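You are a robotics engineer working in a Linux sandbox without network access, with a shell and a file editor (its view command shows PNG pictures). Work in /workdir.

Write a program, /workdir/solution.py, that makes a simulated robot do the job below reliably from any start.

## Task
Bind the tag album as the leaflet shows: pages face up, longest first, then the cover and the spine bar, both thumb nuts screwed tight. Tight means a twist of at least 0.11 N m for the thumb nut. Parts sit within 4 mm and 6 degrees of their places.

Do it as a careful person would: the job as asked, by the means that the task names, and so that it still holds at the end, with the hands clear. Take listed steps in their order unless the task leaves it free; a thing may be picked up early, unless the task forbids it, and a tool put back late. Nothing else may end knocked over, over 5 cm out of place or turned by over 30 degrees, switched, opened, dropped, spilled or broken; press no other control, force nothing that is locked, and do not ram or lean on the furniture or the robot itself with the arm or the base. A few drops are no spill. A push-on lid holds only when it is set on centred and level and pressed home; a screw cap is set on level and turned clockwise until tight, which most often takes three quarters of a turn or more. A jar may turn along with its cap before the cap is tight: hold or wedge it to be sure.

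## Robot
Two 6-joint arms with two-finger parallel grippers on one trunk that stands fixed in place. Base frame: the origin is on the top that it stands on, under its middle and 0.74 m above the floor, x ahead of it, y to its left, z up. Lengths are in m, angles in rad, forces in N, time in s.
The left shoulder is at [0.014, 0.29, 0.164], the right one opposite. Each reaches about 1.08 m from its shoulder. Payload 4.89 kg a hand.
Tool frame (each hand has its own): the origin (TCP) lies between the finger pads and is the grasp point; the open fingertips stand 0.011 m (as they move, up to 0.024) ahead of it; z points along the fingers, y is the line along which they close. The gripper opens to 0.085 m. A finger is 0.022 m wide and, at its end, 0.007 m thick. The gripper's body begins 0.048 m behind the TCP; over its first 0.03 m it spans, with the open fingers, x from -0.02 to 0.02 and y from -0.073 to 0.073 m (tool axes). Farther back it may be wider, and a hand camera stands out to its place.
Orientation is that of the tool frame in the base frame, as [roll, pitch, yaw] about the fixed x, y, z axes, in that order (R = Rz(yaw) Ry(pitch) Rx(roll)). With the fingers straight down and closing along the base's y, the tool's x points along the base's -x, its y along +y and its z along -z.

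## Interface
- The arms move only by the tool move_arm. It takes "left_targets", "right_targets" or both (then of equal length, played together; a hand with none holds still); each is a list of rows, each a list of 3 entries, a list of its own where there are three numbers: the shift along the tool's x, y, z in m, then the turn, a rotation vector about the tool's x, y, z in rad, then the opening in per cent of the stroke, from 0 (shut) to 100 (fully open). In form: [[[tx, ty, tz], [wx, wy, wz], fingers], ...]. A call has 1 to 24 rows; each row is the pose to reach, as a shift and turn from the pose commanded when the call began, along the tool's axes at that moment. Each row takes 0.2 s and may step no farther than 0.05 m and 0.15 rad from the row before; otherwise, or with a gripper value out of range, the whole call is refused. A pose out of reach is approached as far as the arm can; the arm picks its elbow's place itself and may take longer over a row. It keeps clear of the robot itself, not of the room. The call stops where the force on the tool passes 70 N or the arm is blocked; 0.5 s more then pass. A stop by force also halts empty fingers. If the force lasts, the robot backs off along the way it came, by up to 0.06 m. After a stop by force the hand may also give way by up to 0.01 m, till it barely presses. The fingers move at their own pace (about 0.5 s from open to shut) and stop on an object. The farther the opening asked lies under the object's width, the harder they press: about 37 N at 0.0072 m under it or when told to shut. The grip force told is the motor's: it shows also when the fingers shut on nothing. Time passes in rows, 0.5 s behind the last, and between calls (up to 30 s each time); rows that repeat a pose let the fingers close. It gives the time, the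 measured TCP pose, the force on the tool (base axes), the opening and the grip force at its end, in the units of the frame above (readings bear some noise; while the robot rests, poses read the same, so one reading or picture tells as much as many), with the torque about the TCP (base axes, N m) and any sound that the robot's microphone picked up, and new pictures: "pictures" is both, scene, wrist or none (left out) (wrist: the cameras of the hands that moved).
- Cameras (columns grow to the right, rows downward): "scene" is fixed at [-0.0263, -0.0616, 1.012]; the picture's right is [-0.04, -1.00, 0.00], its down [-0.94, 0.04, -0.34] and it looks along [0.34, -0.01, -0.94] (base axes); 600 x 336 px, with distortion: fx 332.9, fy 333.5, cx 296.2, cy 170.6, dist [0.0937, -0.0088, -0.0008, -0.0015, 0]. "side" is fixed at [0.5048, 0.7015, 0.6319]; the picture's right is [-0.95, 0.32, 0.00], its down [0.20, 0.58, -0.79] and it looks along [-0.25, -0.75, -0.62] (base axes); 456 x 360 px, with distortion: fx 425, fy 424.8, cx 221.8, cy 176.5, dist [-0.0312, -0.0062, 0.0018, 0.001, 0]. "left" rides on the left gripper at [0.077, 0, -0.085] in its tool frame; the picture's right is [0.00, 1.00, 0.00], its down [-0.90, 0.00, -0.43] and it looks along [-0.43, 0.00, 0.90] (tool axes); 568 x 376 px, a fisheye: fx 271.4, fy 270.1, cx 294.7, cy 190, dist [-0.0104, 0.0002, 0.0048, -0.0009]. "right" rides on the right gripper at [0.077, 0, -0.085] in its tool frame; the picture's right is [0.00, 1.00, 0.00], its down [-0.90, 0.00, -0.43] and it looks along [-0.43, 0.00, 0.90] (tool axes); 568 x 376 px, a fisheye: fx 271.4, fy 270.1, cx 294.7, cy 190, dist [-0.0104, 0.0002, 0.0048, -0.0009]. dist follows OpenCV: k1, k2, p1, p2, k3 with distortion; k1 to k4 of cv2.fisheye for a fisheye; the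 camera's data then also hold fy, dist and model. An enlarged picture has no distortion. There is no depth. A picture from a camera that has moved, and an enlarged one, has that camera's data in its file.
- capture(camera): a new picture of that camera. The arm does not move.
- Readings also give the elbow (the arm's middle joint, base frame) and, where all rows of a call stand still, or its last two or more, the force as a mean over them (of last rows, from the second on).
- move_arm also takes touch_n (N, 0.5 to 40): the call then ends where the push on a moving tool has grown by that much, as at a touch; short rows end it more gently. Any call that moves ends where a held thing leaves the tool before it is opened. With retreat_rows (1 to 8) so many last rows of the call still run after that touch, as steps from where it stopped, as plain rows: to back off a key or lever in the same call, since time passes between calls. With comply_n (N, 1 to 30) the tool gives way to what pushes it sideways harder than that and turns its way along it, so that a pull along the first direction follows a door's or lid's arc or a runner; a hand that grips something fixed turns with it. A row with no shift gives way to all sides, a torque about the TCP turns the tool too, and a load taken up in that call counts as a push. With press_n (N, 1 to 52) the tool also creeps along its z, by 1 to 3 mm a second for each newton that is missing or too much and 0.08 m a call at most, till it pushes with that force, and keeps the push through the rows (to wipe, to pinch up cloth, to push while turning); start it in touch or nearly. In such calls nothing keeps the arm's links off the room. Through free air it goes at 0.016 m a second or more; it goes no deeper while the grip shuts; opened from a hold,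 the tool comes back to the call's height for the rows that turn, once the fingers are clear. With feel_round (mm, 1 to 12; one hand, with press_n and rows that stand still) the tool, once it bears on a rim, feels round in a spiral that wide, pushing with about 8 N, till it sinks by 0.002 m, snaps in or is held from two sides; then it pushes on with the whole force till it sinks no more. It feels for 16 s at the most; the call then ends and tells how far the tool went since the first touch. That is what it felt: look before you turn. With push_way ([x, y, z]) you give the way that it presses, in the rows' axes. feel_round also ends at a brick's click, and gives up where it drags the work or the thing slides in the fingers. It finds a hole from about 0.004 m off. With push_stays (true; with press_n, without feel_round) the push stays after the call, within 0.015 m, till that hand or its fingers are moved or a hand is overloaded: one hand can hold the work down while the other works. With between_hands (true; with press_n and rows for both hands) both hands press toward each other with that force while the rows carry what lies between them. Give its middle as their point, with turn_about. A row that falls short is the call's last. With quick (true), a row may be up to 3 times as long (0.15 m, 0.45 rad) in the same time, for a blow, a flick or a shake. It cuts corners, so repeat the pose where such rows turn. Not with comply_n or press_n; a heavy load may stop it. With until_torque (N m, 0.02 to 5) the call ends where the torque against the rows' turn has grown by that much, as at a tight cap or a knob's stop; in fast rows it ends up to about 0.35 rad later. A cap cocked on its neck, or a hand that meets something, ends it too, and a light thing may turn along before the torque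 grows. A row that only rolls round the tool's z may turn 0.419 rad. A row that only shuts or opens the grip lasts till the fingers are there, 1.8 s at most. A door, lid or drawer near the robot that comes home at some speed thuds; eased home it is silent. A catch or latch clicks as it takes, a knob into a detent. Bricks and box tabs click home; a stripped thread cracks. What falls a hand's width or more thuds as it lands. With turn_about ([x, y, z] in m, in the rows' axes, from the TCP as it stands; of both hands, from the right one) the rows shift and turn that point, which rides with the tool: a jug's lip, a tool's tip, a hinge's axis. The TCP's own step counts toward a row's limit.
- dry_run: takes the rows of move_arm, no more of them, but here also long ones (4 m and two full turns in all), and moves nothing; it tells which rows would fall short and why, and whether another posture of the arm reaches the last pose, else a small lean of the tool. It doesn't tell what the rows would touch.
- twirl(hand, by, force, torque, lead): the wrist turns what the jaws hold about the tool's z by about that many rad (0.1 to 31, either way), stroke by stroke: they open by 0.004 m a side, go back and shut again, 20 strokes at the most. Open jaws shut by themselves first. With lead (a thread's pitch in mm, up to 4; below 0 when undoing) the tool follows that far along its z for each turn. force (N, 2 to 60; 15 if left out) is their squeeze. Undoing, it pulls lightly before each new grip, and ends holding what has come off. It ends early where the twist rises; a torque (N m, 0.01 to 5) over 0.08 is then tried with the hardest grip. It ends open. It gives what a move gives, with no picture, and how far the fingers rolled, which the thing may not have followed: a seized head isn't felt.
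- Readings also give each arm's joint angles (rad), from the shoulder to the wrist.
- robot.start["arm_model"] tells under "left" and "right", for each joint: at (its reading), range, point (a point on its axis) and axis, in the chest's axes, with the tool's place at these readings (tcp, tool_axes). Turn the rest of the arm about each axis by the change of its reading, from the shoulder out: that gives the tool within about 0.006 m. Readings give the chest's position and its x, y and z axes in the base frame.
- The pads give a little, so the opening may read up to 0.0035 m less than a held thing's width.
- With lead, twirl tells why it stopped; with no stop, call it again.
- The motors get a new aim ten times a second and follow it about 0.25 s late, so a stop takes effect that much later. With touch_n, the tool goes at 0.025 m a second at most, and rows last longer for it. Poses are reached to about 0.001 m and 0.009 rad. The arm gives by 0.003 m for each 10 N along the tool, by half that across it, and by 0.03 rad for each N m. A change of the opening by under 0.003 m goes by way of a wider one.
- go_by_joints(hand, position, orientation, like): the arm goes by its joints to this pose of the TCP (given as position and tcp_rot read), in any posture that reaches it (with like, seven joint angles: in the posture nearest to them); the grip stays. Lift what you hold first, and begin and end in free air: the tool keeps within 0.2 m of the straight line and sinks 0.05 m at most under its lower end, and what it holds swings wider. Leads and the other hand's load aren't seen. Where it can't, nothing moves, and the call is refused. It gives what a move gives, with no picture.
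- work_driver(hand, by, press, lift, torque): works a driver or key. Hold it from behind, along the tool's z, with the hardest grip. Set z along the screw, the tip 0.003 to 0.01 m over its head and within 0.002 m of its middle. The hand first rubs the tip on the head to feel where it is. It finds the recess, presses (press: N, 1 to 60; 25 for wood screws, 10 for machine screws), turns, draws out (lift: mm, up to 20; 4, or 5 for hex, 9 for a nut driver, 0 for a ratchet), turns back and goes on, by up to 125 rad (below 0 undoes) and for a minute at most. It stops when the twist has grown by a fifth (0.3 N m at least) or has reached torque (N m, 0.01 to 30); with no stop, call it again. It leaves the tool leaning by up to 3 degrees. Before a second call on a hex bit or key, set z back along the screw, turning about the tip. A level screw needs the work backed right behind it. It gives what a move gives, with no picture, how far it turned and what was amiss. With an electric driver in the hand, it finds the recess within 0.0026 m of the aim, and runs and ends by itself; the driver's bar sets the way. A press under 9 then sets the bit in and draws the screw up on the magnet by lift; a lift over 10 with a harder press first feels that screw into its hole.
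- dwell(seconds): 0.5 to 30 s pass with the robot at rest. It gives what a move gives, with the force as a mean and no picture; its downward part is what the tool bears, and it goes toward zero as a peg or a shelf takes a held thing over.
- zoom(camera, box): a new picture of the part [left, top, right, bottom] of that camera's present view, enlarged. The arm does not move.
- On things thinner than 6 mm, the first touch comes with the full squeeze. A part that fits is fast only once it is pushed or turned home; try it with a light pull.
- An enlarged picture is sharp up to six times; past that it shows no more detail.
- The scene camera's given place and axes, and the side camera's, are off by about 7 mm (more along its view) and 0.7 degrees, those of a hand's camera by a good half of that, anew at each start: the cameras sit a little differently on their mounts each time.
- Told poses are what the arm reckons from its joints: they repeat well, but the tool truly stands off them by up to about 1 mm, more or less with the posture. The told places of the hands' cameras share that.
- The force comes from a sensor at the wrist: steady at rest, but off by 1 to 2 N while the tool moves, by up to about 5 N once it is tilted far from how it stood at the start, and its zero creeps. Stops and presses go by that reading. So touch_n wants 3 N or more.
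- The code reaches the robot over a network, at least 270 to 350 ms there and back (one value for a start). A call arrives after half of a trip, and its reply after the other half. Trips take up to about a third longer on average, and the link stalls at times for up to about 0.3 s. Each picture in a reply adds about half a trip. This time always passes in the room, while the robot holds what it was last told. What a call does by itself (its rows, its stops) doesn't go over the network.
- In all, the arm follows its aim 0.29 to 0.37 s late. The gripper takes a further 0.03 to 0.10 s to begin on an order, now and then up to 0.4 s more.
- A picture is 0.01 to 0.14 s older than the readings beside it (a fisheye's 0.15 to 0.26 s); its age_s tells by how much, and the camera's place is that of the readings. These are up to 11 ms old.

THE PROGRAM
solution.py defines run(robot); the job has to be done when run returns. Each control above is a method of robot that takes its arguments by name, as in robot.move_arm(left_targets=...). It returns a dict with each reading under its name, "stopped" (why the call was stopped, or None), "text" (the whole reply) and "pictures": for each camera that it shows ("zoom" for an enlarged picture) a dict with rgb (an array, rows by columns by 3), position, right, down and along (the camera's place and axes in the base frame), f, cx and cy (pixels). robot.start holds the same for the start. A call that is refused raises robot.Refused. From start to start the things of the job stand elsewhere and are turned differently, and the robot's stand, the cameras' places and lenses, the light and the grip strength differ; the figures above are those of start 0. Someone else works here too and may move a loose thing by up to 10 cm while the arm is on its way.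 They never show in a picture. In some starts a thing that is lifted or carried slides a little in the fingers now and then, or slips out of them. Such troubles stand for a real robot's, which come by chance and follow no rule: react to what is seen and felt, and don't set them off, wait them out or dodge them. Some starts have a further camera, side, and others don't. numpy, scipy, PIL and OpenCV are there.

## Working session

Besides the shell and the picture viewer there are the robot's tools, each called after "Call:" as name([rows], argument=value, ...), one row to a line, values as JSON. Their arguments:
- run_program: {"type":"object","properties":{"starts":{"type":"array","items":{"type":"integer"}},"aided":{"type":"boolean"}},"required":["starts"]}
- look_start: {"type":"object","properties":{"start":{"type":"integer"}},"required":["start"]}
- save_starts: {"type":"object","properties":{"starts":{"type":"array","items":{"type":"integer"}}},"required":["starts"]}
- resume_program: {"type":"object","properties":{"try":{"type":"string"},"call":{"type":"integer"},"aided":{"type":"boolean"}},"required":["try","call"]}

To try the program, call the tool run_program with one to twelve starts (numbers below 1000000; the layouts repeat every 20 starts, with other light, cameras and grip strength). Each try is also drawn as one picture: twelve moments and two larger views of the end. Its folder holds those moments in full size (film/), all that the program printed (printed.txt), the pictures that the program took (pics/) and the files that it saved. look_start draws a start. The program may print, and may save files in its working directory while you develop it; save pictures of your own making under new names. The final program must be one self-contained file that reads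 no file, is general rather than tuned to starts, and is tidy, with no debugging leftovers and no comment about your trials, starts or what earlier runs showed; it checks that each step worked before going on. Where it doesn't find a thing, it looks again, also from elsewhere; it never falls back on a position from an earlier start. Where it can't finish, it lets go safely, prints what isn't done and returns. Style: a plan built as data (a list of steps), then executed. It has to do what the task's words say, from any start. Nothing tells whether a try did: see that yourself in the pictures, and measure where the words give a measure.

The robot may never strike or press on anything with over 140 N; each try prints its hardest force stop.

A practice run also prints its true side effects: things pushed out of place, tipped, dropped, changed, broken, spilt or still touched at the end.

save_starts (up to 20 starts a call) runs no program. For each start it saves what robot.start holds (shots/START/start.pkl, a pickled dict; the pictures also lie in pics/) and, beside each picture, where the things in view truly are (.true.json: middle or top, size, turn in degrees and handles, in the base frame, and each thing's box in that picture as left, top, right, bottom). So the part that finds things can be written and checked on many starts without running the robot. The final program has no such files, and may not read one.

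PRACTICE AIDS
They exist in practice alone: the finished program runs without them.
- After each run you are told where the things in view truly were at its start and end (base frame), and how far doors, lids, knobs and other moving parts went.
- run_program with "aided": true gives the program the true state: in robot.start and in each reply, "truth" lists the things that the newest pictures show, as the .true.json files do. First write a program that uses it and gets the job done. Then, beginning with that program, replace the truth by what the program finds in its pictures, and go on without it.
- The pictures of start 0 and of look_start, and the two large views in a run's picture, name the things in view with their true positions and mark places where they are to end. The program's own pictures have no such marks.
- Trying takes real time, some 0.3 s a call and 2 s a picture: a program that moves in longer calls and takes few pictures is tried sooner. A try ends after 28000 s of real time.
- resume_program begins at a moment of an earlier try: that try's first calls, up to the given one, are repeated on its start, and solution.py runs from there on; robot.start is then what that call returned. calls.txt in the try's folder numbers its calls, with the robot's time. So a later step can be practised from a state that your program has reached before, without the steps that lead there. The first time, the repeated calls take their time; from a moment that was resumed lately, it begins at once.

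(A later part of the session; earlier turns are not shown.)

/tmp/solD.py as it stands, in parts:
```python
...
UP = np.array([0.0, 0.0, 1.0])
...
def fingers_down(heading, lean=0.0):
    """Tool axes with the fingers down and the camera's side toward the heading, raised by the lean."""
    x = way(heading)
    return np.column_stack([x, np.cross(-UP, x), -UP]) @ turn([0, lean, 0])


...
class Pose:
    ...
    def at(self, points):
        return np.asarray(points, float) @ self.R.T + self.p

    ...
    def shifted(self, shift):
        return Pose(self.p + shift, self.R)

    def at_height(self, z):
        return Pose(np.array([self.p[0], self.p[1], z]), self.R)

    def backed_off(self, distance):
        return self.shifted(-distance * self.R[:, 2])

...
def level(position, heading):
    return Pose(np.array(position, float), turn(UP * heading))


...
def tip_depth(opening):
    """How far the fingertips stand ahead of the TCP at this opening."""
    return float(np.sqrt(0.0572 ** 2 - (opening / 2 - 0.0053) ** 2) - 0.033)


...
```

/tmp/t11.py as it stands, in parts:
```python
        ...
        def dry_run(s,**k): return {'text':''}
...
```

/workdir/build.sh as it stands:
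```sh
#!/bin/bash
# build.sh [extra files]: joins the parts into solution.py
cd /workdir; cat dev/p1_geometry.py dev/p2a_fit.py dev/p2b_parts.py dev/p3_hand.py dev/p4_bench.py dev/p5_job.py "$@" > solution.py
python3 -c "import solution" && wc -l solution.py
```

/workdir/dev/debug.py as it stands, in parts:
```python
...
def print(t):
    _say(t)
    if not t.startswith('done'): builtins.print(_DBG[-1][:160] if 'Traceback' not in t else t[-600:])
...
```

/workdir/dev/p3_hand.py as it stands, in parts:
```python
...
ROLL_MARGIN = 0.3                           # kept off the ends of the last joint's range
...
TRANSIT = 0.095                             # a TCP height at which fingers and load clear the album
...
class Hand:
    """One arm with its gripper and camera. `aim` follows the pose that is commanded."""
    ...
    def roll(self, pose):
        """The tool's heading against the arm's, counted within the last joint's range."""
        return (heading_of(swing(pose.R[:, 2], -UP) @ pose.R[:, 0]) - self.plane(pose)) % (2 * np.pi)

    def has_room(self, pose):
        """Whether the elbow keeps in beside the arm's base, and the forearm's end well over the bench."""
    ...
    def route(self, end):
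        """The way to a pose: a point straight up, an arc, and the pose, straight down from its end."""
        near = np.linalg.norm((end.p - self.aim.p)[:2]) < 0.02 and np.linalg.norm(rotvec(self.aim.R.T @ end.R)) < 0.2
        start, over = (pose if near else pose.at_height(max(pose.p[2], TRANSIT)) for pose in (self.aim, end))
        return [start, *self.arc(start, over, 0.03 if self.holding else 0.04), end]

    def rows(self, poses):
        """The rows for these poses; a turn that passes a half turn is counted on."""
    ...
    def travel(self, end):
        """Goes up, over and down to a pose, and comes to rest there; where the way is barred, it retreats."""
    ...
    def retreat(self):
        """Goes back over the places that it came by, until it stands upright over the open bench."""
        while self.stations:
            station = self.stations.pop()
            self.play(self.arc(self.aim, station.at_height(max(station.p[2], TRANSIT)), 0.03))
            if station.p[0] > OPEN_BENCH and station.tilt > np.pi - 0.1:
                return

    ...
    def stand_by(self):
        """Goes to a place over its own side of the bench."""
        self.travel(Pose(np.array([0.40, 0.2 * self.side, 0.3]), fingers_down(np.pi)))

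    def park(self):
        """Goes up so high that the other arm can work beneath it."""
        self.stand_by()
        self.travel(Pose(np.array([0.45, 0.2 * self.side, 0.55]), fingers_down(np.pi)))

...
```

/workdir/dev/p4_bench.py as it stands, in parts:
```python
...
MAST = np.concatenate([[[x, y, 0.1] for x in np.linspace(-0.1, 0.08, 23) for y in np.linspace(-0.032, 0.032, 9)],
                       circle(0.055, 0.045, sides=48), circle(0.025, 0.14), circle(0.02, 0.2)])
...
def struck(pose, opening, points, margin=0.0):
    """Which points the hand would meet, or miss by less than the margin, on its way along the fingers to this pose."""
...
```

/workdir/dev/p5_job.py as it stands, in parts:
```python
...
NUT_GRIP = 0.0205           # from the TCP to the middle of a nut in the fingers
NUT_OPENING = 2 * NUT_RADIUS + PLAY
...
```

Call:
run_program(starts=[18202,18304,18405,18507,18611,18713,18816,18918,19000,19109,19217,19315])

```text
start 18202: the program ran to its end; ended at 855 s after 385 calls; force stops 0; side effects: none; picture: runs/047_start18202/film.png
truly, at the start (base frame, m): album page middle [0.255, -0.17, 0.019], turned -90.0 degrees; album page middle [0.355, 0.26, 0.019], turned -90.0 degrees; album page middle [0.455, -0.17, 0.019], turned -90.0 degrees; album page middle [0.255, 0.26, 0.019], turned -90.0 degrees; album page middle [0.355, -0.17, 0.019], turned -90.0 degrees; album page middle [0.455, 0.26, 0.019], turned -90.0 degrees; album cover middle [0.44, 0.045, 0.019], turned -90.0 degrees; spine bar middle [0.245, 0.095, 0.019], turned 0.0 degrees; thumb nut middle [0.263, -0.052, 0.015], turned 60.0 degrees; thumb nut middle [0.23, 0.148, 0.015], turned 175.0 degrees; tag album leaflet middle [0.62, 0.045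, 0.133], turned -90.0 degrees; orange paper pad middle [0.635, -0.47, 0.013], turned -89.0 degrees; green paper pad middle [0.635, -0.3, 0.008], turned -90.0 degrees; tag album board middle [0.355, 0.045, 0.009], turned -90.0 degrees; white paper pad middle [0.635, 0.39, 0.015], turned -91.0 degrees; album back middle [0.325, 0.045, 0.031], turned -90.0 degrees
truly, at the end (base frame, m): album page middle [0.325, 0.049, 0.016], turned -90.0 degrees; album page middle [0.325, 0.054, 0.02], turned -90.0 degrees; album page middle [0.325, 0.06, 0.024], turned -90.0 degrees; album page middle [0.325, 0.064, 0.028], turned -89.0 degrees; album page middle [0.324, 0.07, 0.032], turned -90.0 degrees; album page middle [0.324, 0.075, 0.036], turned -90.0 degrees; album cover middle [0.324, 0.08, 0.04], turned -90.0 degrees; spine bar middle [0.324, 0.118, 0.044], turned -90.0 degrees; thumb nut middle [0.342, 0.117, 0.053], turned 36.0 degrees; thumb nut middle [0.306, 0.117, 0.053], turned 138.0 degrees; tag album board middle [0.355, 0.045, 0.009], turned -90.0 degrees; album back middle [0.324, 0.044, 0.031], turned -90.0 degrees; green paper pad middle [0.635, -0.3, 0.008], turned -90.0 degrees; tag album leaflet middle [0.62, 0.045, 0.133], turned -90.0 degrees
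done: make room for one hand to work
done: calibrate the right hand's camera
done: find the parts
done: measure the back with the right hand
done: calibrate the left hand's camera
done: measure the back with the left hand
done: put page 1 on the posts
done: put page 2 on the posts
done: put page 3 on the posts
done: put page 4 on the posts
done: put page 5 on the posts
done: put page 6 on the posts
done: put the cover on
done: put the spine bar on
done: screw the first nut tight
done: screw the second nut tight
done: check the first nut again
done: take the hand away

start 18304: the program ran to its end; ended at 895 s after 384 calls; force stops 0; side effects: none; picture: runs/047_start18304/film.png
truly, at the start (base frame, m): album page middle [0.255, -0.12, 0.019], turned -90.0 degrees; album page middle [0.355, 0.31, 0.019], turned -90.0 degrees; album page middle [0.455, -0.12, 0.019], turned -90.0 degrees; album page middle [0.255, 0.31, 0.019], turned -90.0 degrees; album page middle [0.355, -0.12, 0.019], turned -90.0 degrees; album page middle [0.455, 0.31, 0.019], turned -90.0 degrees; album cover middle [0.44, 0.095, 0.019], turned -90.0 degrees; spine bar middle [0.245, 0.145, 0.019], turned 0.0 degrees; thumb nut middle [0.146, 0.087, 0.007], turned -102.0 degrees; thumb nut middle [0.213, 0.053, 0.015], turned 6.0 degrees; tag album leaflet middle [0.62, 0.095, 0.133], turned -90.0 degrees; green paper pad middle [0.635, -0.25, 0.008], turned -90.0 degrees; orange paper pad middle [0.635, -0.42, 0.013], turned -89.0 degrees; tag album board middle [0.355, 0.095, 0.009], turned -90.0 degrees; album back middle [0.325, 0.095, 0.031], turned -90.0 degrees; white paper pad middle [0.635, 0.44, 0.015], turned -91.0 degrees
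truly, at the end (base frame, m): album page middle [0.325, 0.099, 0.016], turned -90.0 degrees; album page middle [0.325, 0.104, 0.02], turned -90.0 degrees; album page middle [0.325, 0.109, 0.024], turned -90.0 degrees; album page middle [0.325, 0.114, 0.028], turned -90.0 degrees; album page middle [0.325, 0.119, 0.032], turned -90.0 degrees; album page middle [0.325, 0.123, 0.036], turned -90.0 degrees; album cover middle [0.326, 0.128, 0.04], turned -90.0 degrees; spine bar middle [0.325, 0.166, 0.044], turned -90.0 degrees; thumb nut middle [0.307, 0.167, 0.053], turned -134.0 degrees; thumb nut middle [0.343, 0.167, 0.053], turned 1.0 degrees; green paper pad middle [0.635, -0.25, 0.008], turned -90.0 degrees; album back middle [0.325, 0.094, 0.031], turned -90.0 degrees; tag album board middle [0.355, 0.095, 0.009], turned -90.0 degrees; tag album leaflet middle [0.62, 0.095, 0.133], turned -90.0 degrees; orange paper pad middle [0.635, -0.42, 0.013], turned -89.0 degrees
done: make room for one hand to work
done: calibrate the right hand's camera
done: find the parts
done: measure the back with the right hand
done: calibrate the left hand's camera
done: measure the back with the left hand
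done: put page 1 on the posts
done: put page 2 on the posts
done: put page 3 on the posts
done: put page 4 on the posts
done: put page 5 on the posts
done: put page 6 on the posts
done: put the cover on
done: put the spine bar on
done: screw the first nut tight
done: screw the second nut tight
done: check the first nut again
done: take the hand away

start 18405: the program ran to its end; ended at 865 s after 371 calls; force stops 0; side effects: none; picture: runs/047_start18405/film.png
truly, at the start (base frame, m): album page middle [0.255, -0.12, 0.019], turned -90.0 degrees; album page middle [0.355, 0.31, 0.019], turned -90.0 degrees; album page middle [0.455, -0.12, 0.019], turned -90.0 degrees; album page middle [0.255, 0.31, 0.019], turned -90.0 degrees; album page middle [0.355, -0.12, 0.019], turned -90.0 degrees; album page middle [0.455, 0.31, 0.019], turned -90.0 degrees; album cover middle [0.44, 0.095, 0.019], turned -90.0 degrees; spine bar middle [0.245, 0.145, 0.019], turned 0.0 degrees; thumb nut middle [0.171, -0.082, 0.007], turned 146.0 degrees; thumb nut middle [0.388, 0.004, 0.015], turned 61.0 degrees; tag album leaflet middle [0.62, 0.095, 0.133], turned -90.0 degrees; green paper pad middle [0.635, -0.25, 0.008], turned -90.0 degrees; orange paper pad middle [0.635, -0.42, 0.013], turned -89.0 degrees; white paper pad middle [0.635, 0.44, 0.015], turned -91.0 degrees; tag album board middle [0.355, 0.095, 0.009], turned -90.0 degrees; album back middle [0.325, 0.095, 0.031], turned -90.0 degrees
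truly, at the end (base frame, m): album page middle [0.325, 0.1, 0.016], turned -90.0 degrees; album page middle [0.325, 0.104, 0.02], turned -91.0 degrees; album page middle [0.326, 0.11, 0.024], turned -90.0 degrees; album page middle [0.326, 0.114, 0.028], turned -90.0 degrees; album page middle [0.326, 0.119, 0.032], turned -89.0 degrees; album page middle [0.326, 0.124, 0.036], turned -90.0 degrees; album cover middle [0.326, 0.13, 0.04], turned -90.0 degrees; spine bar middle [0.325, 0.167, 0.044], turned -90.0 degrees; thumb nut middle [0.308, 0.168, 0.053], turned -161.0 degrees; thumb nut middle [0.344, 0.167, 0.053], turned 24.0 degrees; green paper pad middle [0.635, -0.25, 0.008], turned -90.0 degrees; tag album board middle [0.355, 0.095, 0.009], turned -90.0 degrees; album back middle [0.325, 0.095, 0.031], turned -90.0 degrees; tag album leaflet middle [0.62, 0.095, 0.133], turned -90.0 degrees; orange paper pad middle [0.635, -0.42, 0.013], turned -89.0 degrees
done: make room for one hand to work
done: calibrate the right hand's camera
done: find the parts
done: measure the back with the right hand
done: calibrate the left hand's camera
done: measure the back with the left hand
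done: put page 1 on the posts
done: put page 2 on the posts
done: put page 3 on the posts
done: put page 4 on the posts
done: put page 5 on the posts
done: put page 6 on the posts
done: put the cover on
done: put the spine bar on
done: screw the first nut tight
done: screw the second nut tight
done: check the first nut again
done: take the hand away

start 18507: the program ran to its end; ended at 887 s after 400 calls; force stops 0; side effects: none; picture: runs/047_start18507/film.png
truly, at the start (base frame, m): album page middle [0.255, -0.12, 0.019], turned -90.0 degrees; album page middle [0.355, 0.31, 0.019], turned -90.0 degrees; album page middle [0.455, -0.12, 0.019], turned -90.0 degrees; album page middle [0.255, 0.31, 0.019], turned -90.0 degrees; album page middle [0.355, -0.12, 0.019], turned -90.0 degrees; album page middle [0.455, 0.31, 0.019], turned -90.0 degrees; album cover middle [0.44, 0.095, 0.019], turned -90.0 degrees; spine bar middle [0.245, 0.145, 0.019], turned 0.0 degrees; thumb nut middle [0.165, -0.098, 0.007], turned -172.0 degrees; thumb nut middle [0.368, -0.018, 0.015], turned 1.0 degrees; tag album leaflet middle [0.62, 0.095, 0.133], turned -90.0 degrees; green paper pad middle [0.635, -0.25, 0.008], turned -89.0 degrees; orange paper pad middle [0.635, -0.42, 0.013], turned -89.0 degrees; tag album board middle [0.355, 0.095, 0.009], turned -90.0 degrees; album back middle [0.325, 0.095, 0.031], turned -90.0 degrees; white paper pad middle [0.635, 0.44, 0.015], turned -91.0 degrees
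truly, at the end (base frame, m): album page middle [0.325, 0.1, 0.016], turned -90.0 degrees; album page middle [0.326, 0.105, 0.02], turned -90.0 degrees; album page middle [0.325, 0.111, 0.024], turned -90.0 degrees; album page middle [0.325, 0.115, 0.028], turned -91.0 degrees; album page middle [0.325, 0.12, 0.032], turned -91.0 degrees; album page middle [0.325, 0.125, 0.036], turned -90.0 degrees; album cover middle [0.325, 0.13, 0.04], turned -91.0 degrees; spine bar middle [0.325, 0.168, 0.044], turned -91.0 degrees; thumb nut middle [0.307, 0.168, 0.053], turned -174.0 degrees; thumb nut middle [0.343, 0.168, 0.053], turned -13.0 degrees; green paper pad middle [0.635, -0.25, 0.008], turned -89.0 degrees; tag album board middle [0.355, 0.095, 0.009], turned -90.0 degrees; album back middle [0.325, 0.095, 0.031], turned -90.0 degrees; tag album leaflet middle [0.62, 0.095, 0.133], turned -90.0 degrees; orange paper pad middle [0.635, -0.42, 0.013], turned -89.0 degrees
done: make room for one hand to work
done: calibrate the right hand's camera
done: find the parts
done: measure the back with the right hand
done: calibrate the left hand's camera
done: measure the back with the left hand
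done: put page 1 on the posts
done: put page 2 on the posts
done: put page 3 on the posts
done: put page 4 on the posts
done: put page 5 on the posts
done: put page 6 on the posts
done: put the cover on
done: put the spine bar on
done: screw the first nut tight
done: screw the second nut tight
done: check the first nut again
done: take the hand away

start 18611: the program ran to its end; ended at 886 s after 397 calls; force stops 0; side effects: none; picture: runs/047_start18611/film.png
truly, at the start (base frame, m): album page middle [0.255, -0.12, 0.019], turned -90.0 degrees; album page middle [0.355, 0.31, 0.019], turned -90.0 degrees; album page middle [0.455, -0.12, 0.019], turned -90.0 degrees; album page middle [0.255, 0.31, 0.019], turned -90.0 degrees; album page middle [0.355, -0.12, 0.019], turned -90.0 degrees; album page middle [0.455, 0.31, 0.019], turned -90.0 degrees; album cover middle [0.44, 0.095, 0.019], turned -90.0 degrees; spine bar middle [0.245, 0.145, 0.019], turned 0.0 degrees; thumb nut middle [0.201, 0.014, 0.015], turned 135.0 degrees; thumb nut middle [0.478, -0.012, 0.015], turned 85.0 degrees; tag album leaflet middle [0.62, 0.095, 0.133], turned -90.0 degrees; green paper pad middle [0.635, -0.25, 0.008], turned -89.0 degrees; orange paper pad middle [0.635, -0.42, 0.013], turned -89.0 degrees; tag album board middle [0.355, 0.095, 0.009], turned -90.0 degrees; album back middle [0.325, 0.095, 0.031], turned -90.0 degrees; white paper pad middle [0.635, 0.44, 0.015], turned -91.0 degrees
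truly, at the end (base frame, m): album page middle [0.325, 0.1, 0.016], turned -90.0 degrees; album page middle [0.325, 0.105, 0.02], turned -90.0 degrees; album page middle [0.325, 0.11, 0.024], turned -90.0 degrees; album page middle [0.326, 0.114, 0.028], turned -90.0 degrees; album page middle [0.325, 0.12, 0.032], turned -90.0 degrees; album page middle [0.326, 0.125, 0.036], turned -89.0 degrees; album cover middle [0.325, 0.13, 0.04], turned -89.0 degrees; spine bar middle [0.325, 0.167, 0.044], turned -90.0 degrees; thumb nut middle [0.343, 0.168, 0.053], turned 115.0 degrees; thumb nut middle [0.307, 0.168, 0.053], turned -53.0 degrees; green paper pad middle [0.635, -0.25, 0.008], turned -89.0 degrees; tag album board middle [0.355, 0.095, 0.009], turned -90.0 degrees; album back middle [0.325, 0.095, 0.031], turned -90.0 degrees; tag album leaflet middle [0.62, 0.095, 0.133], turned -90.0 degrees; orange paper pad middle [0.635, -0.42, 0.013], turned -89.0 degrees
done: make room for one hand to work
done: calibrate the right hand's camera
done: find the parts
done: measure the back with the right hand
done: calibrate the left hand's camera
done: measure the back with the left hand
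done: put page 1 on the posts
done: put page 2 on the posts
done: put page 3 on the posts
done: put page 4 on the posts
done: put page 5 on the posts
done: put page 6 on the posts
done: put the cover on
done: put the spine bar on
done: screw the first nut tight
done: screw the second nut tight
done: check the first nut again
done: take the hand away

start 18713: the program ran to its end; ended at 857 s after 378 calls; force stops 0; side effects: none; picture: runs/047_start18713/film.png
truly, at the start (base frame, m): album page middle [0.255, -0.12, 0.019], turned -90.0 degrees; album page middle [0.355, 0.31, 0.019], turned -90.0 degrees; album page middle [0.455, -0.12, 0.019], turned -90.0 degrees; album page middle [0.255, 0.31, 0.019], turned -90.0 degrees; album page middle [0.355, -0.12, 0.019], turned -90.0 degrees; album page middle [0.455, 0.31, 0.019], turned -90.0 degrees; album cover middle [0.44, 0.095, 0.019], turned -90.0 degrees; spine bar middle [0.245, 0.145, 0.019], turned 0.0 degrees; thumb nut middle [0.211, 0.041, 0.015], turned -14.0 degrees; thumb nut middle [0.152, 0.031, 0.007], turned 46.0 degrees; tag album leaflet middle [0.62, 0.095, 0.133], turned -90.0 degrees; white paper pad middle [0.635, 0.44, 0.015], turned -91.0 degrees; green paper pad middle [0.635, -0.25, 0.008], turned -90.0 degrees; tag album board middle [0.355, 0.095, 0.009], turned -90.0 degrees; orange paper pad middle [0.635, -0.42, 0.013], turned -89.0 degrees; album back middle [0.325, 0.095, 0.031], turned -90.0 degrees
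truly, at the end (base frame, m): album page middle [0.325, 0.1, 0.016], turned -90.0 degrees; album page middle [0.325, 0.105, 0.02], turned -90.0 degrees; album page middle [0.325, 0.11, 0.024], turned -90.0 degrees; album page middle [0.325, 0.115, 0.028], turned -90.0 degrees; album page middle [0.325, 0.12, 0.032], turned -90.0 degrees; album page middle [0.325, 0.125, 0.036], turned -90.0 degrees; album cover middle [0.325, 0.13, 0.04], turned -91.0 degrees; spine bar middle [0.326, 0.168, 0.044], turned -91.0 degrees; thumb nut middle [0.343, 0.168, 0.053], turned -71.0 degrees; thumb nut middle [0.307, 0.168, 0.053], turned 124.0 degrees; green paper pad middle [0.635, -0.25, 0.008], turned -90.0 degrees; tag album board middle [0.355, 0.095, 0.009], turned -90.0 degrees; album back middle [0.325, 0.095, 0.031], turned -90.0 degrees; tag album leaflet middle [0.62, 0.095, 0.133], turned -90.0 degrees; orange paper pad middle [0.635, -0.42, 0.013], turned -89.0 degrees
done: make room for one hand to work
done: calibrate the right hand's camera
done: find the parts
done: measure the back with the right hand
done: calibrate the left hand's camera
done: measure the back with the left hand
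done: put page 1 on the posts
done: put page 2 on the posts
done: put page 3 on the posts
done: put page 4 on the posts
done: put page 5 on the posts
done: put page 6 on the posts
done: put the cover on
done: put the spine bar on
done: screw the first nut tight
done: screw the second nut tight
done: check the first nut again
done: take the hand away

start 18816: the program ran to its end; ended at 878 s after 376 calls; force stops 0; side effects: none; picture: runs/047_start18816/film.png
truly, at the start (base frame, m): album page middle [0.255, -0.12, 0.019], turned -90.0 degrees; album page middle [0.355, 0.31, 0.019], turned -90.0 degrees; album page middle [0.455, -0.12, 0.019], turned -90.0 degrees; album page middle [0.255, 0.31, 0.019], turned -90.0 degrees; album page middle [0.355, -0.12, 0.019], turned -90.0 degrees; album page middle [0.455, 0.31, 0.019], turned -90.0 degrees; album cover middle [0.44, 0.095, 0.019], turned -90.0 degrees; spine bar middle [0.245, 0.145, 0.019], turned 0.0 degrees; thumb nut middle [0.377, -0.215, 0.015], turned 97.0 degrees; thumb nut middle [0.199, 0.327, 0.015], turned 152.0 degrees; tag album leaflet middle [0.62, 0.095, 0.133], turned -90.0 degrees; tag album board middle [0.355, 0.095, 0.009], turned -90.0 degrees; orange paper pad middle [0.635, -0.42, 0.013], turned -89.0 degrees; album back middle [0.325, 0.095, 0.031], turned -90.0 degrees; green paper pad middle [0.635, -0.25, 0.008], turned -89.0 degrees; white paper pad middle [0.635, 0.44, 0.015], turned -91.0 degrees
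truly, at the end (base frame, m): album page middle [0.325, 0.1, 0.016], turned -90.0 degrees; album page middle [0.324, 0.105, 0.02], turned -90.0 degrees; album page middle [0.325, 0.11, 0.024], turned -90.0 degrees; album page middle [0.325, 0.115, 0.028], turned -90.0 degrees; album page middle [0.325, 0.12, 0.032], turned -90.0 degrees; album page middle [0.325, 0.125, 0.036], turned -90.0 degrees; album cover middle [0.325, 0.13, 0.04], turned -90.0 degrees; spine bar middle [0.324, 0.168, 0.044], turned -90.0 degrees; thumb nut middle [0.343, 0.168, 0.053], turned 66.0 degrees; thumb nut middle [0.307, 0.168, 0.053], turned 98.0 degrees; green paper pad middle [0.635, -0.25, 0.008], turned -89.0 degrees; tag album board middle [0.355, 0.095, 0.009], turned -90.0 degrees; album back middle [0.325, 0.095, 0.031], turned -90.0 degrees; tag album leaflet middle [0.62, 0.095, 0.133], turned -90.0 degrees; orange paper pad middle [0.635, -0.42, 0.013], turned -89.0 degrees
done: make room for one hand to work
done: calibrate the right hand's camera
done: find the parts
done: measure the back with the right hand
done: calibrate the left hand's camera
done: measure the back with the left hand
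done: put page 1 on the posts
done: put page 2 on the posts
done: put page 3 on the posts
done: put page 4 on the posts
done: put page 5 on the posts
done: put page 6 on the posts
done: put the cover on
done: put the spine bar on
done: screw the first nut tight
done: screw the second nut tight
done: check the first nut again
done: take the hand away

start 18918: the program ran to its end; ended at 883 s after 381 calls; force stops 0; side effects: none; picture: runs/047_start18918/film.png
truly, at the start (base frame, m): album page middle [0.255, -0.12, 0.019], turned -90.0 degrees; album page middle [0.355, 0.31, 0.019], turned -90.0 degrees; album page middle [0.455, -0.12, 0.019], turned -90.0 degrees; album page middle [0.255, 0.31, 0.019], turned -90.0 degrees; album page middle [0.355, -0.12, 0.019], turned -90.0 degrees; album page middle [0.455, 0.31, 0.019], turned -90.0 degrees; album cover middle [0.44, 0.095, 0.019], turned -90.0 degrees; spine bar middle [0.245, 0.145, 0.019], turned 0.0 degrees; thumb nut middle [0.266, 0.046, 0.015], turned 87.0 degrees; thumb nut middle [0.248, 0.199, 0.015], turned -5.0 degrees; tag album leaflet middle [0.62, 0.095, 0.133], turned -90.0 degrees; orange paper pad middle [0.635, -0.42, 0.013], turned -89.0 degrees; green paper pad middle [0.635, -0.25, 0.008], turned -89.0 degrees; white paper pad middle [0.635, 0.44, 0.015], turned -91.0 degrees; tag album board middle [0.355, 0.095, 0.009], turned -90.0 degrees; album back middle [0.325, 0.095, 0.031], turned -90.0 degrees
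truly, at the end (base frame, m): album page middle [0.325, 0.1, 0.016], turned -90.0 degrees; album page middle [0.325, 0.106, 0.02], turned -89.0 degrees; album page middle [0.325, 0.11, 0.024], turned -90.0 degrees; album page middle [0.325, 0.115, 0.028], turned -90.0 degrees; album page middle [0.325, 0.121, 0.032], turned -89.0 degrees; album page middle [0.325, 0.126, 0.036], turned -89.0 degrees; album cover middle [0.324, 0.131, 0.04], turned -90.0 degrees; spine bar middle [0.325, 0.169, 0.044], turned -90.0 degrees; thumb nut middle [0.343, 0.169, 0.053], turned -87.0 degrees; thumb nut middle [0.307, 0.169, 0.053], turned -180.0 degrees; green paper pad middle [0.635, -0.25, 0.008], turned -89.0 degrees; tag album board middle [0.355, 0.095, 0.009], turned -90.0 degrees; album back middle [0.325, 0.096, 0.031], turned -90.0 degrees; tag album leaflet middle [0.62, 0.095, 0.133], turned -90.0 degrees; orange paper pad middle [0.635, -0.42, 0.013], turned -89.0 degrees
done: make room for one hand to work
done: calibrate the right hand's camera
done: find the parts
done: measure the back with the right hand
done: calibrate the left hand's camera
done: measure the back with the left hand
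done: put page 1 on the posts
done: put page 2 on the posts
done: put page 3 on the posts
done: put page 4 on the posts
done: put page 5 on the posts
done: put page 6 on the posts
done: put the cover on
done: put the spine bar on
done: screw the first nut tight
done: screw the second nut tight
done: check the first nut again
done: take the hand away

start 19000: the program ran to its end; ended at 909 s after 578 calls; force stops 0; side effects: none; picture: runs/047_start19000/film.png
truly, at the start (base frame, m): album page middle [0.205, -0.17, 0.019], turned -90.0 degrees; album page middle [0.305, 0.26, 0.019], turned -90.0 degrees; album page middle [0.405, -0.17, 0.019], turned -90.0 degrees; album page middle [0.205, 0.26, 0.019], turned -90.0 degrees; album page middle [0.305, -0.17, 0.019], turned -90.0 degrees; album page middle [0.405, 0.26, 0.019], turned -90.0 degrees; album cover middle [0.39, 0.045, 0.019], turned -90.0 degrees; spine bar middle [0.195, 0.095, 0.019], turned 0.0 degrees; thumb nut middle [0.057, 0.08, 0.007], turned 95.0 degrees; thumb nut middle [0.221, -0.05, 0.015], turned 7.0 degrees; tag album leaflet middle [0.57, 0.045, 0.133], turned -90.0 degrees; green paper pad middle [0.585, -0.3, 0.008], turned -89.0 degrees; orange paper pad middle [0.585, -0.47, 0.013], turned -89.0 degrees; tag album board middle [0.305, 0.045, 0.009], turned -90.0 degrees; album back middle [0.275, 0.045, 0.031], turned -90.0 degrees; white paper pad middle [0.585, 0.39, 0.015], turned -91.0 degrees
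truly, at the end (base frame, m): album page middle [0.276, 0.05, 0.016], turned -89.0 degrees; album page middle [0.276, 0.055, 0.02], turned -89.0 degrees; album page middle [0.277, 0.061, 0.024], turned -89.0 degrees; album page middle [0.277, 0.066, 0.028], turned -89.0 degrees; album page middle [0.276, 0.071, 0.032], turned -89.0 degrees; album page middle [0.276, 0.076, 0.036], turned -89.0 degrees; album cover middle [0.276, 0.081, 0.04], turned -89.0 degrees; spine bar middle [0.276, 0.119, 0.044], turned -89.0 degrees; thumb nut middle [-0.028, 0.071, 0.007], turned 98.0 degrees; thumb nut middle [0.293, 0.119, 0.053], turned 0.0 degrees; green paper pad middle [0.585, -0.3, 0.008], turned -89.0 degrees; tag album leaflet middle [0.57, 0.045, 0.133], turned -90.0 degrees; tag album board middle [0.305, 0.045, 0.009], turned -90.0 degrees; album back middle [0.275, 0.046, 0.031], turned -90.0 degrees; orange paper pad middle [0.585, -0.47, 0.013], turned -89.0 degrees
done: make room for one hand to work
done: calibrate the right hand's camera
done: find the parts
done: measure the back with the right hand
done: calibrate the left hand's camera
done: measure the back with the left hand
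done: put page 1 on the posts
done: put page 2 on the posts
done: put page 3 on the posts
done: put page 4 on the posts
done: put page 5 on the posts
done: put page 6 on the posts
done: put the cover on
done: put the spine bar on
done: screw the first nut tight
trouble (screw the second nut tight): the nut is no longer where it was
trouble (screw the second nut tight): the nut is out of the right hand's reach
trouble (screw the second nut tight): a view of [-0.03  0.07  0.01] is out of the left hand's reach
trouble (screw the second nut tight): the nut is out of the right hand's reach
trouble (screw the second nut tight): a view of [-0.03  0.07  0.  ] is out of the left hand's reach
trouble (screw the second nut tight): the nut is out of the right hand's reach
trouble (screw the second nut tight): a view of [-0.03  0.07  0.  ] is out of the left hand's reach
trouble (screw the second nut tight): the nut is out of the right hand's reach
trouble (screw the second nut tight): a view of [-0.03  0.07  0.  ] is out of the left hand's reach
trouble (screw the second nut tight): the nut is out of the right hand's reach
NOT DONE: screw the second nut tight; check the first nut again; take the hand away
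done: let go
done: take the hand away

start 19109: the program ran to its end; ended at 1016 s after 499 calls; force stops 0; side effects: none; picture: runs/047_start19109/film.png
truly, at the start (base frame, m): album page middle [0.205, -0.17, 0.019], turned -90.0 degrees; album page middle [0.305, 0.26, 0.019], turned -90.0 degrees; album page middle [0.405, -0.17, 0.019], turned -90.0 degrees; album page middle [0.205, 0.26, 0.019], turned -90.0 degrees; album page middle [0.305, -0.17, 0.019], turned -90.0 degrees; album page middle [0.405, 0.26, 0.019], turned -90.0 degrees; album cover middle [0.39, 0.045, 0.019], turned -90.0 degrees; spine bar middle [0.195, 0.095, 0.019], turned 0.0 degrees; thumb nut middle [0.248, 0.166, 0.015], turned -37.0 degrees; thumb nut middle [0.089, 0.009, 0.007], turned -154.0 degrees; tag album leaflet middle [0.572, 0.029, 0.133], turned -90.0 degrees; green paper pad middle [0.585, -0.3, 0.008], turned -90.0 degrees; white paper pad middle [0.585, 0.39, 0.015], turned -91.0 degrees; orange paper pad middle [0.585, -0.47, 0.013], turned -89.0 degrees; tag album board middle [0.305, 0.045, 0.009], turned -90.0 degrees; album back middle [0.275, 0.045, 0.031], turned -90.0 degrees
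truly, at the end (base frame, m): album page middle [0.276, 0.051, 0.016], turned -90.0 degrees; album page middle [0.275, 0.056, 0.02], turned -90.0 degrees; album page middle [0.275, 0.061, 0.024], turned -90.0 degrees; album page middle [0.276, 0.066, 0.028], turned -90.0 degrees; album page middle [0.275, 0.071, 0.032], turned -90.0 degrees; album page middle [0.275, 0.075, 0.036], turned -89.0 degrees; album cover middle [0.275, 0.081, 0.04], turned -90.0 degrees; spine bar middle [0.275, 0.119, 0.044], turned -90.0 degrees; thumb nut middle [0.294, 0.119, 0.053], turned 143.0 degrees; thumb nut middle [0.258, 0.119, 0.053], turned -133.0 degrees; tag album leaflet middle [0.572, 0.029, 0.133], turned -90.0 degrees; green paper pad middle [0.585, -0.3, 0.008], turned -90.0 degrees; tag album board middle [0.305, 0.045, 0.009], turned -90.0 degrees; album back middle [0.275, 0.046, 0.031], turned -90.0 degrees; orange paper pad middle [0.585, -0.47, 0.013], turned -89.0 degrees
done: make room for one hand to work
done: calibrate the right hand's camera
done: find the parts
done: measure the back with the right hand
done: calibrate the left hand's camera
done: measure the back with the left hand
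done: put page 1 on the posts
done: put page 2 on the posts
done: put page 3 on the posts
done: put page 4 on the posts
done: put page 5 on the posts
done: put page 6 on the posts
done: put the cover on
done: put the spine bar on
trouble (screw the first nut tight): the part slipped out of the fingers
trouble (screw the first nut tight): the part slipped out of the fingers
done: screw the first nut tight
trouble (screw the second nut tight): the part slipped out of the fingers
done: screw the second nut tight
done: check the first nut again
done: take the hand away

start 19217: the program ran to its end; ended at 887 s after 411 calls; force stops 0; side effects: none; picture: runs/047_start19217/film.png
truly, at the start (base frame, m): album page middle [0.255, -0.22, 0.019], turned -90.0 degrees; album page middle [0.355, 0.21, 0.019], turned -90.0 degrees; album page middle [0.455, -0.22, 0.019], turned -90.0 degrees; album page middle [0.255, 0.21, 0.019], turned -90.0 degrees; album page middle [0.355, -0.22, 0.019], turned -90.0 degrees; album page middle [0.455, 0.21, 0.019], turned -90.0 degrees; album cover middle [0.44, -0.005, 0.019], turned -90.0 degrees; spine bar middle [0.245, 0.045, 0.019], turned 0.0 degrees; thumb nut middle [0.096, -0.005, 0.007], turned -20.0 degrees; thumb nut middle [0.087, 0.062, 0.007], turned -108.0 degrees; tag album leaflet middle [0.62, -0.005, 0.133], turned -90.0 degrees; tag album board middle [0.355, -0.005, 0.009], turned -90.0 degrees; green paper pad middle [0.635, -0.35, 0.008], turned -89.0 degrees; album back middle [0.325, -0.005, 0.031], turned -90.0 degrees; orange paper pad middle [0.635, -0.52, 0.013], turned -89.0 degrees; white paper pad middle [0.635, 0.34, 0.015], turned -91.0 degrees
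truly, at the end (base frame, m): album page middle [0.326, 0.001, 0.016], turned -89.0 degrees; album page middle [0.326, 0.006, 0.02], turned -89.0 degrees; album page middle [0.326, 0.011, 0.024], turned -90.0 degrees; album page middle [0.326, 0.016, 0.028], turned -89.0 degrees; album page middle [0.326, 0.021, 0.032], turned -89.0 degrees; album page middle [0.326, 0.026, 0.036], turned -89.0 degrees; album cover middle [0.326, 0.031, 0.04], turned -89.0 degrees; spine bar middle [0.326, 0.069, 0.044], turned -89.0 degrees; thumb nut middle [0.344, 0.069, 0.053], turned -126.0 degrees; thumb nut middle [0.308, 0.069, 0.053], turned 132.0 degrees; tag album board middle [0.355, -0.005, 0.009], turned -90.0 degrees; album back middle [0.325, -0.004, 0.031], turned -90.0 degrees; tag album leaflet middle [0.62, -0.005, 0.133], turned -90.0 degrees; green paper pad middle [0.635, -0.35, 0.008], turned -89.0 degrees
done: make room for one hand to work
done: calibrate the right hand's camera
done: find the parts
done: measure the back with the right hand
done: calibrate the left hand's camera
done: measure the back with the left hand
done: put page 1 on the posts
done: put page 2 on the posts
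done: put page 3 on the posts
done: put page 4 on the posts
done: put page 5 on the posts
done: put page 6 on the posts
done: put the cover on
done: put the spine bar on
done: screw the first nut tight
done: screw the second nut tight
done: check the first nut again
done: take the hand away

start 19315: the program ran to its end; ended at 993 s after 518 calls; force stops 0; side effects: none; picture: runs/047_start19315/film.png
truly, at the start (base frame, m): album page middle [0.205, -0.12, 0.019], turned -90.0 degrees; album page middle [0.305, 0.31, 0.019], turned -90.0 degrees; album page middle [0.405, -0.12, 0.019], turned -90.0 degrees; album page middle [0.205, 0.31, 0.019], turned -90.0 degrees; album page middle [0.305, -0.12, 0.019], turned -90.0 degrees; album page middle [0.405, 0.31, 0.019], turned -90.0 degrees; album cover middle [0.39, 0.095, 0.019], turned -90.0 degrees; spine bar middle [0.195, 0.145, 0.019], turned 0.0 degrees; thumb nut middle [0.131, 0.177, 0.009], turned -131.0 degrees; thumb nut middle [0.095, 0.105, 0.007], turned 31.0 degrees; tag album leaflet middle [0.57, 0.095, 0.133], turned -90.0 degrees; green paper pad middle [0.585, -0.25, 0.008], turned -90.0 degrees; orange paper pad middle [0.585, -0.42, 0.013], turned -89.0 degrees; white paper pad middle [0.585, 0.44, 0.015], turned -91.0 degrees; tag album board middle [0.305, 0.095, 0.009], turned -90.0 degrees; album back middle [0.275, 0.095, 0.031], turned -90.0 degrees
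truly, at the end (base frame, m): album page middle [0.276, 0.099, 0.016], turned -90.0 degrees; album page middle [0.277, 0.104, 0.02], turned -89.0 degrees; album page middle [0.276, 0.109, 0.024], turned -90.0 degrees; album page middle [0.276, 0.114, 0.028], turned -90.0 degrees; album page middle [0.276, 0.119, 0.032], turned -90.0 degrees; album page middle [0.276, 0.124, 0.036], turned -89.0 degrees; album cover middle [0.275, 0.129, 0.04], turned -90.0 degrees; spine bar middle [0.275, 0.167, 0.044], turned -90.0 degrees; thumb nut middle [0.294, 0.167, 0.053], turned -132.0 degrees; thumb nut middle [0.258, 0.167, 0.053], turned -11.0 degrees; green paper pad middle [0.585, -0.25, 0.008], turned -90.0 degrees; tag album leaflet middle [0.57, 0.095, 0.133], turned -90.0 degrees; orange paper pad middle [0.585, -0.42, 0.013], turned -89.0 degrees; tag album board middle [0.305, 0.095, 0.009], turned -90.0 degrees; album back middle [0.275, 0.094, 0.031], turned -90.0 degrees
done: make room for one hand to work
done: calibrate the right hand's camera
done: find the parts
done: measure the back with the right hand
done: calibrate the left hand's camera
done: measure the back with the left hand
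done: put page 1 on the posts
done: put page 2 on the posts
done: put page 3 on the posts
done: put page 4 on the posts
done: put page 5 on the posts
done: put page 6 on the posts
done: put the cover on
done: put the spine bar on
trouble (screw the first nut tight): the part slipped out of the fingers
done: screw the first nut tight
done: screw the second nut tight
done: check the first nut again
done: take the hand away
```

View /workdir/runs/047_start19000/film.png

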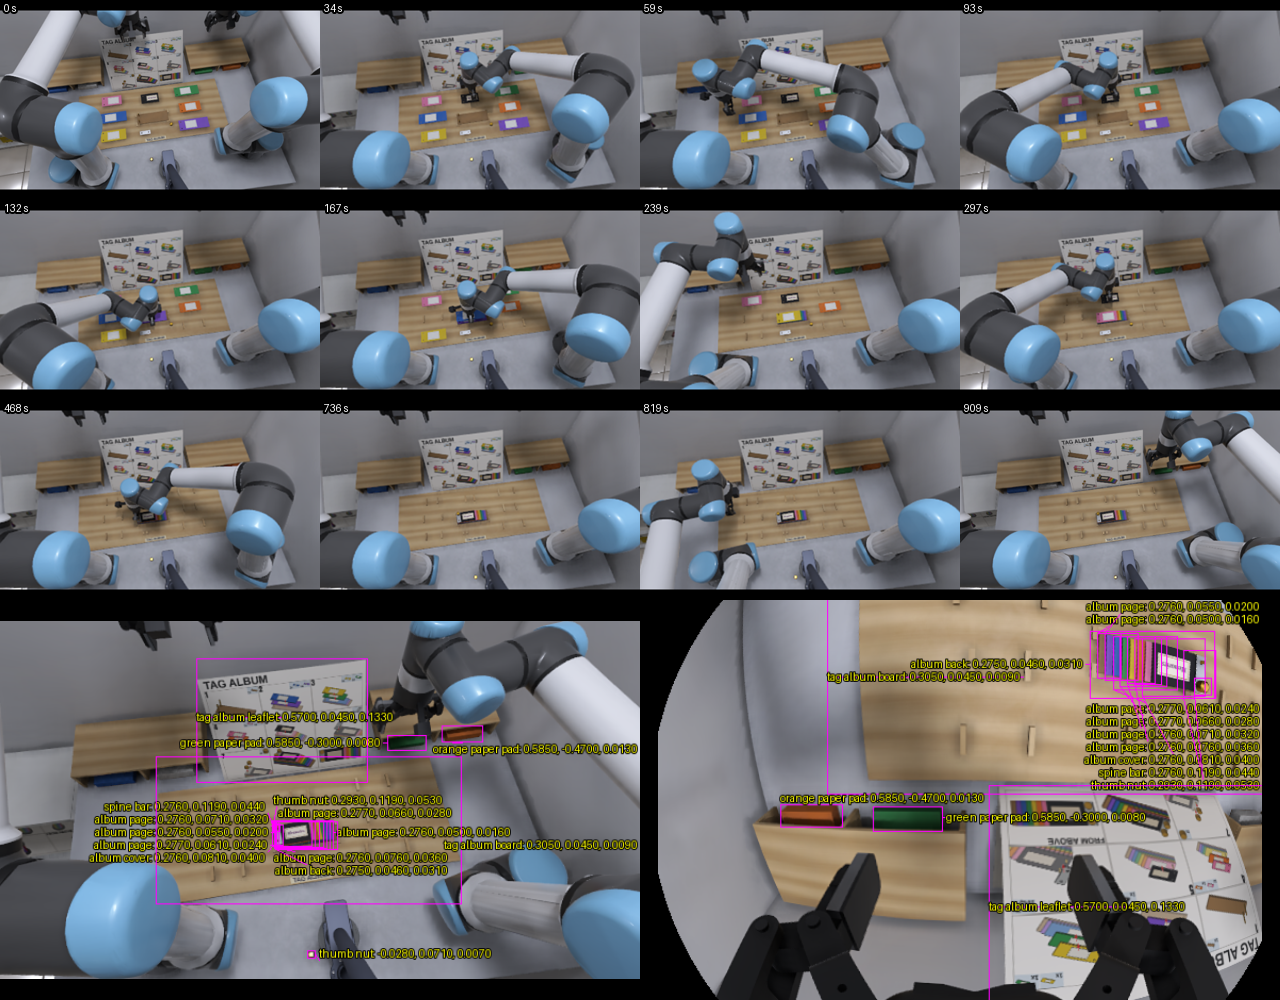

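```bash
cd /workdir && cat dev/x_feas.py; ls runs/047_start19000 runs/047_start19000/film; ls runs/047_start19000/pics | tail -30; awk '{print $1,$2,$4}' runs/047_start19000/calls.txt | sed -n '305,420p' | awk '{if($3!=p){printf "\n%s %ss %s",$1,$2,$3;n=1}else{printf "+"};p=$3}'
```

```text
def _feas(job):
    out = []
    obstacles = {}
    for plate in job.plates[:-1]:
        ob = job.obstacles(but=plate); r = ''
        for end in (1, -1):
            path = job.turning_path(plate, end)
            hit = int(sum(struck(pose, WIDTH + PLAY, ob).any() for pose in path))
            room = all(map(job.hand.has_room, path))
            r += ('Y' if _ch(job, [(0, path)], WIDTH + PLAY, but=plate) else 'n' if room else 'r') + (str(hit) if hit else '') + ' '
        out.append(f'{plate.length*1000:.0f}:{r}')
    _say('FEAS', job.hand.name, *out)
PLAN.insert(6, ('feas', _feas, ())); PLAN.insert(4, ('feas', _feas, ()))
runs/047_start19000:
calls.txt
film
film.png
pics
printed.txt
solution.py

runs/047_start19000/film:
00_0s.png
01_34s.png
02_59s.png
03_93s.png
04_132s.png
05_167s.png
06_239s.png
07_297s.png
08_468s.png
09_736s.png
10_819s.png
11_909s.png
551_zoom.json
551_zoom.png
572_zoom.json
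572_zoom.png
574_zoom.json
574_zoom.png
575_zoom.json
575_zoom.png
581_zoom.json
581_zoom.png
583_zoom.json
583_zoom.png
585_zoom.json
585_zoom.png
586_zoom.json
586_zoom.png
589_zoom.json
589_zoom.png
592_zoom.json
592_zoom.png
595_zoom.json
595_zoom.png
598_zoom.json
598_zoom.png
603_zoom.json
603_zoom.png
608_zoom.json
608_zoom.png
609_zoom.json
609_zoom.png

305 615.7s dry_run
306 619.3s move_arm
307 619.6s zoom+
309 621.4s dry_run+
311 624.3s move_arm+
313 626.1s zoom
314 628.8s move_arm+++
318 636.2s zoom
319 637.8s move_arm
320 638.1s zoom+
322 639.2s dry_run
323 645.0s move_arm+
325 649.2s zoom+
327 650.9s dry_run++++++++++++++++++++
348 662.9s move_arm+
350 667.2s zoom
351 668.9s move_arm
352 669.2s zoom+
354 673.1s move_arm+++
358 681.6s zoom
359 683.2s move_arm
360 683.5s zoom
361 685.1s move_arm
362 685.4s zoom+
364 686.5s dry_run
365 689.3s move_arm
366 689.6s zoom
367 690.0s dry_run
368 692.2s move_arm
369 692.5s zoom
370 693.0s dry_run
371 695.1s move_arm
372 695.5s zoom
373 696.0s dry_run
374 698.1s move_arm
375 698.5s zoom
376 702.2s move_arm+++
380 710.9s zoom
381 711.4s dry_run++
384 715.6s move_arm
385 715.9s zoom+
387 717.6s dry_run+++++++++++++++++++
407 727.1s move_arm
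408 727.4s zoom
409 729.1s move_arm
410 729.4s zoom+
412 733.4s move_arm+++
416 741.9s zoom
417 743.6s move_arm
418 743.9s zoom
419 745.5s move_arm
420 745.9s zoom
```

```bash
cd /workdir && cat > /tmp/x_probe3.py <<'EOF'


def run(robot):
    import re, pickle
    class F: start = {'arm_model': {'right': {'point': [[0.014, -0.29, 0]]}, 'left': {'point': [[0.014, 0.29, 0]]}}}
    r = dict(robot.start); r.update(robot.dwell(seconds=0.5))
    R = Hand(F, 'right', r); R.robot = robot
    L = Hand(F, 'left', r); L.robot = robot
    album = Pose(np.array([0.275, 0.063, 0.095]), fingers_down(np.pi / 2))
    nut = Pose(np.array([0.11, 0.085, 0.095]), fingers_down(np.pi))
    R.stations = [album, album, nut, nut, R.aim.at_height(TRANSIT)]
    R.retreat()
    spot = np.array([-0.028, 0.071, 0.007])
    texts = {}
    def probe(h):
        for lean in (-0.43, 0, 0.35, 0.7, 0.85, 1.0, 1.15):
            line = ''
            for k in range(24):
                axes = fingers_down(k * np.pi / 12, lean)
                g = Pose(spot, axes) @ level([0, 0, -NUT_GRIP], 0)
                low = g.at([[x, 0, tip_depth(0.018)] for x in (-0.011, 0.011)])[:, 2].min()
                g = g.shifted(max(0.0015 - low, 0) * UP)
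                flags = ('m' if struck(g, NUT_OPENING, MAST).any() else '') + ('' if h.has_room(g) else 'e') + ('' if ROLL_MARGIN < h.roll(g) < 2 * np.pi - ROLL_MARGIN else 'r')
                path = h.route(g.backed_off(0.04)) + [g]
                samples = [path[0], *path[-3:0:-(len(path) // 20 + 1)][::-1], *path[-2:]]
                try:
                    t = robot.dry_run(**{f'{h.name}_targets': h.rows(samples)})['text']
                except robot.Refused as e:
                    t = 'refused fall short ' + str(e)
                texts[h.name, lean, k] = t, len(samples)
                line += f"{k*15}:{flags}{'-' if 'fall short' in t else 'OK'} "
            print(h.name, lean, line)
    probe(R)
    R.park(); L.stand_by(); L.travel(album)
    probe(L)
    pickle.dump(texts, open('texts.pkl', 'wb'))
EOF
./build.sh /tmp/x_probe3.py
```

```text
1719 solution.py
```

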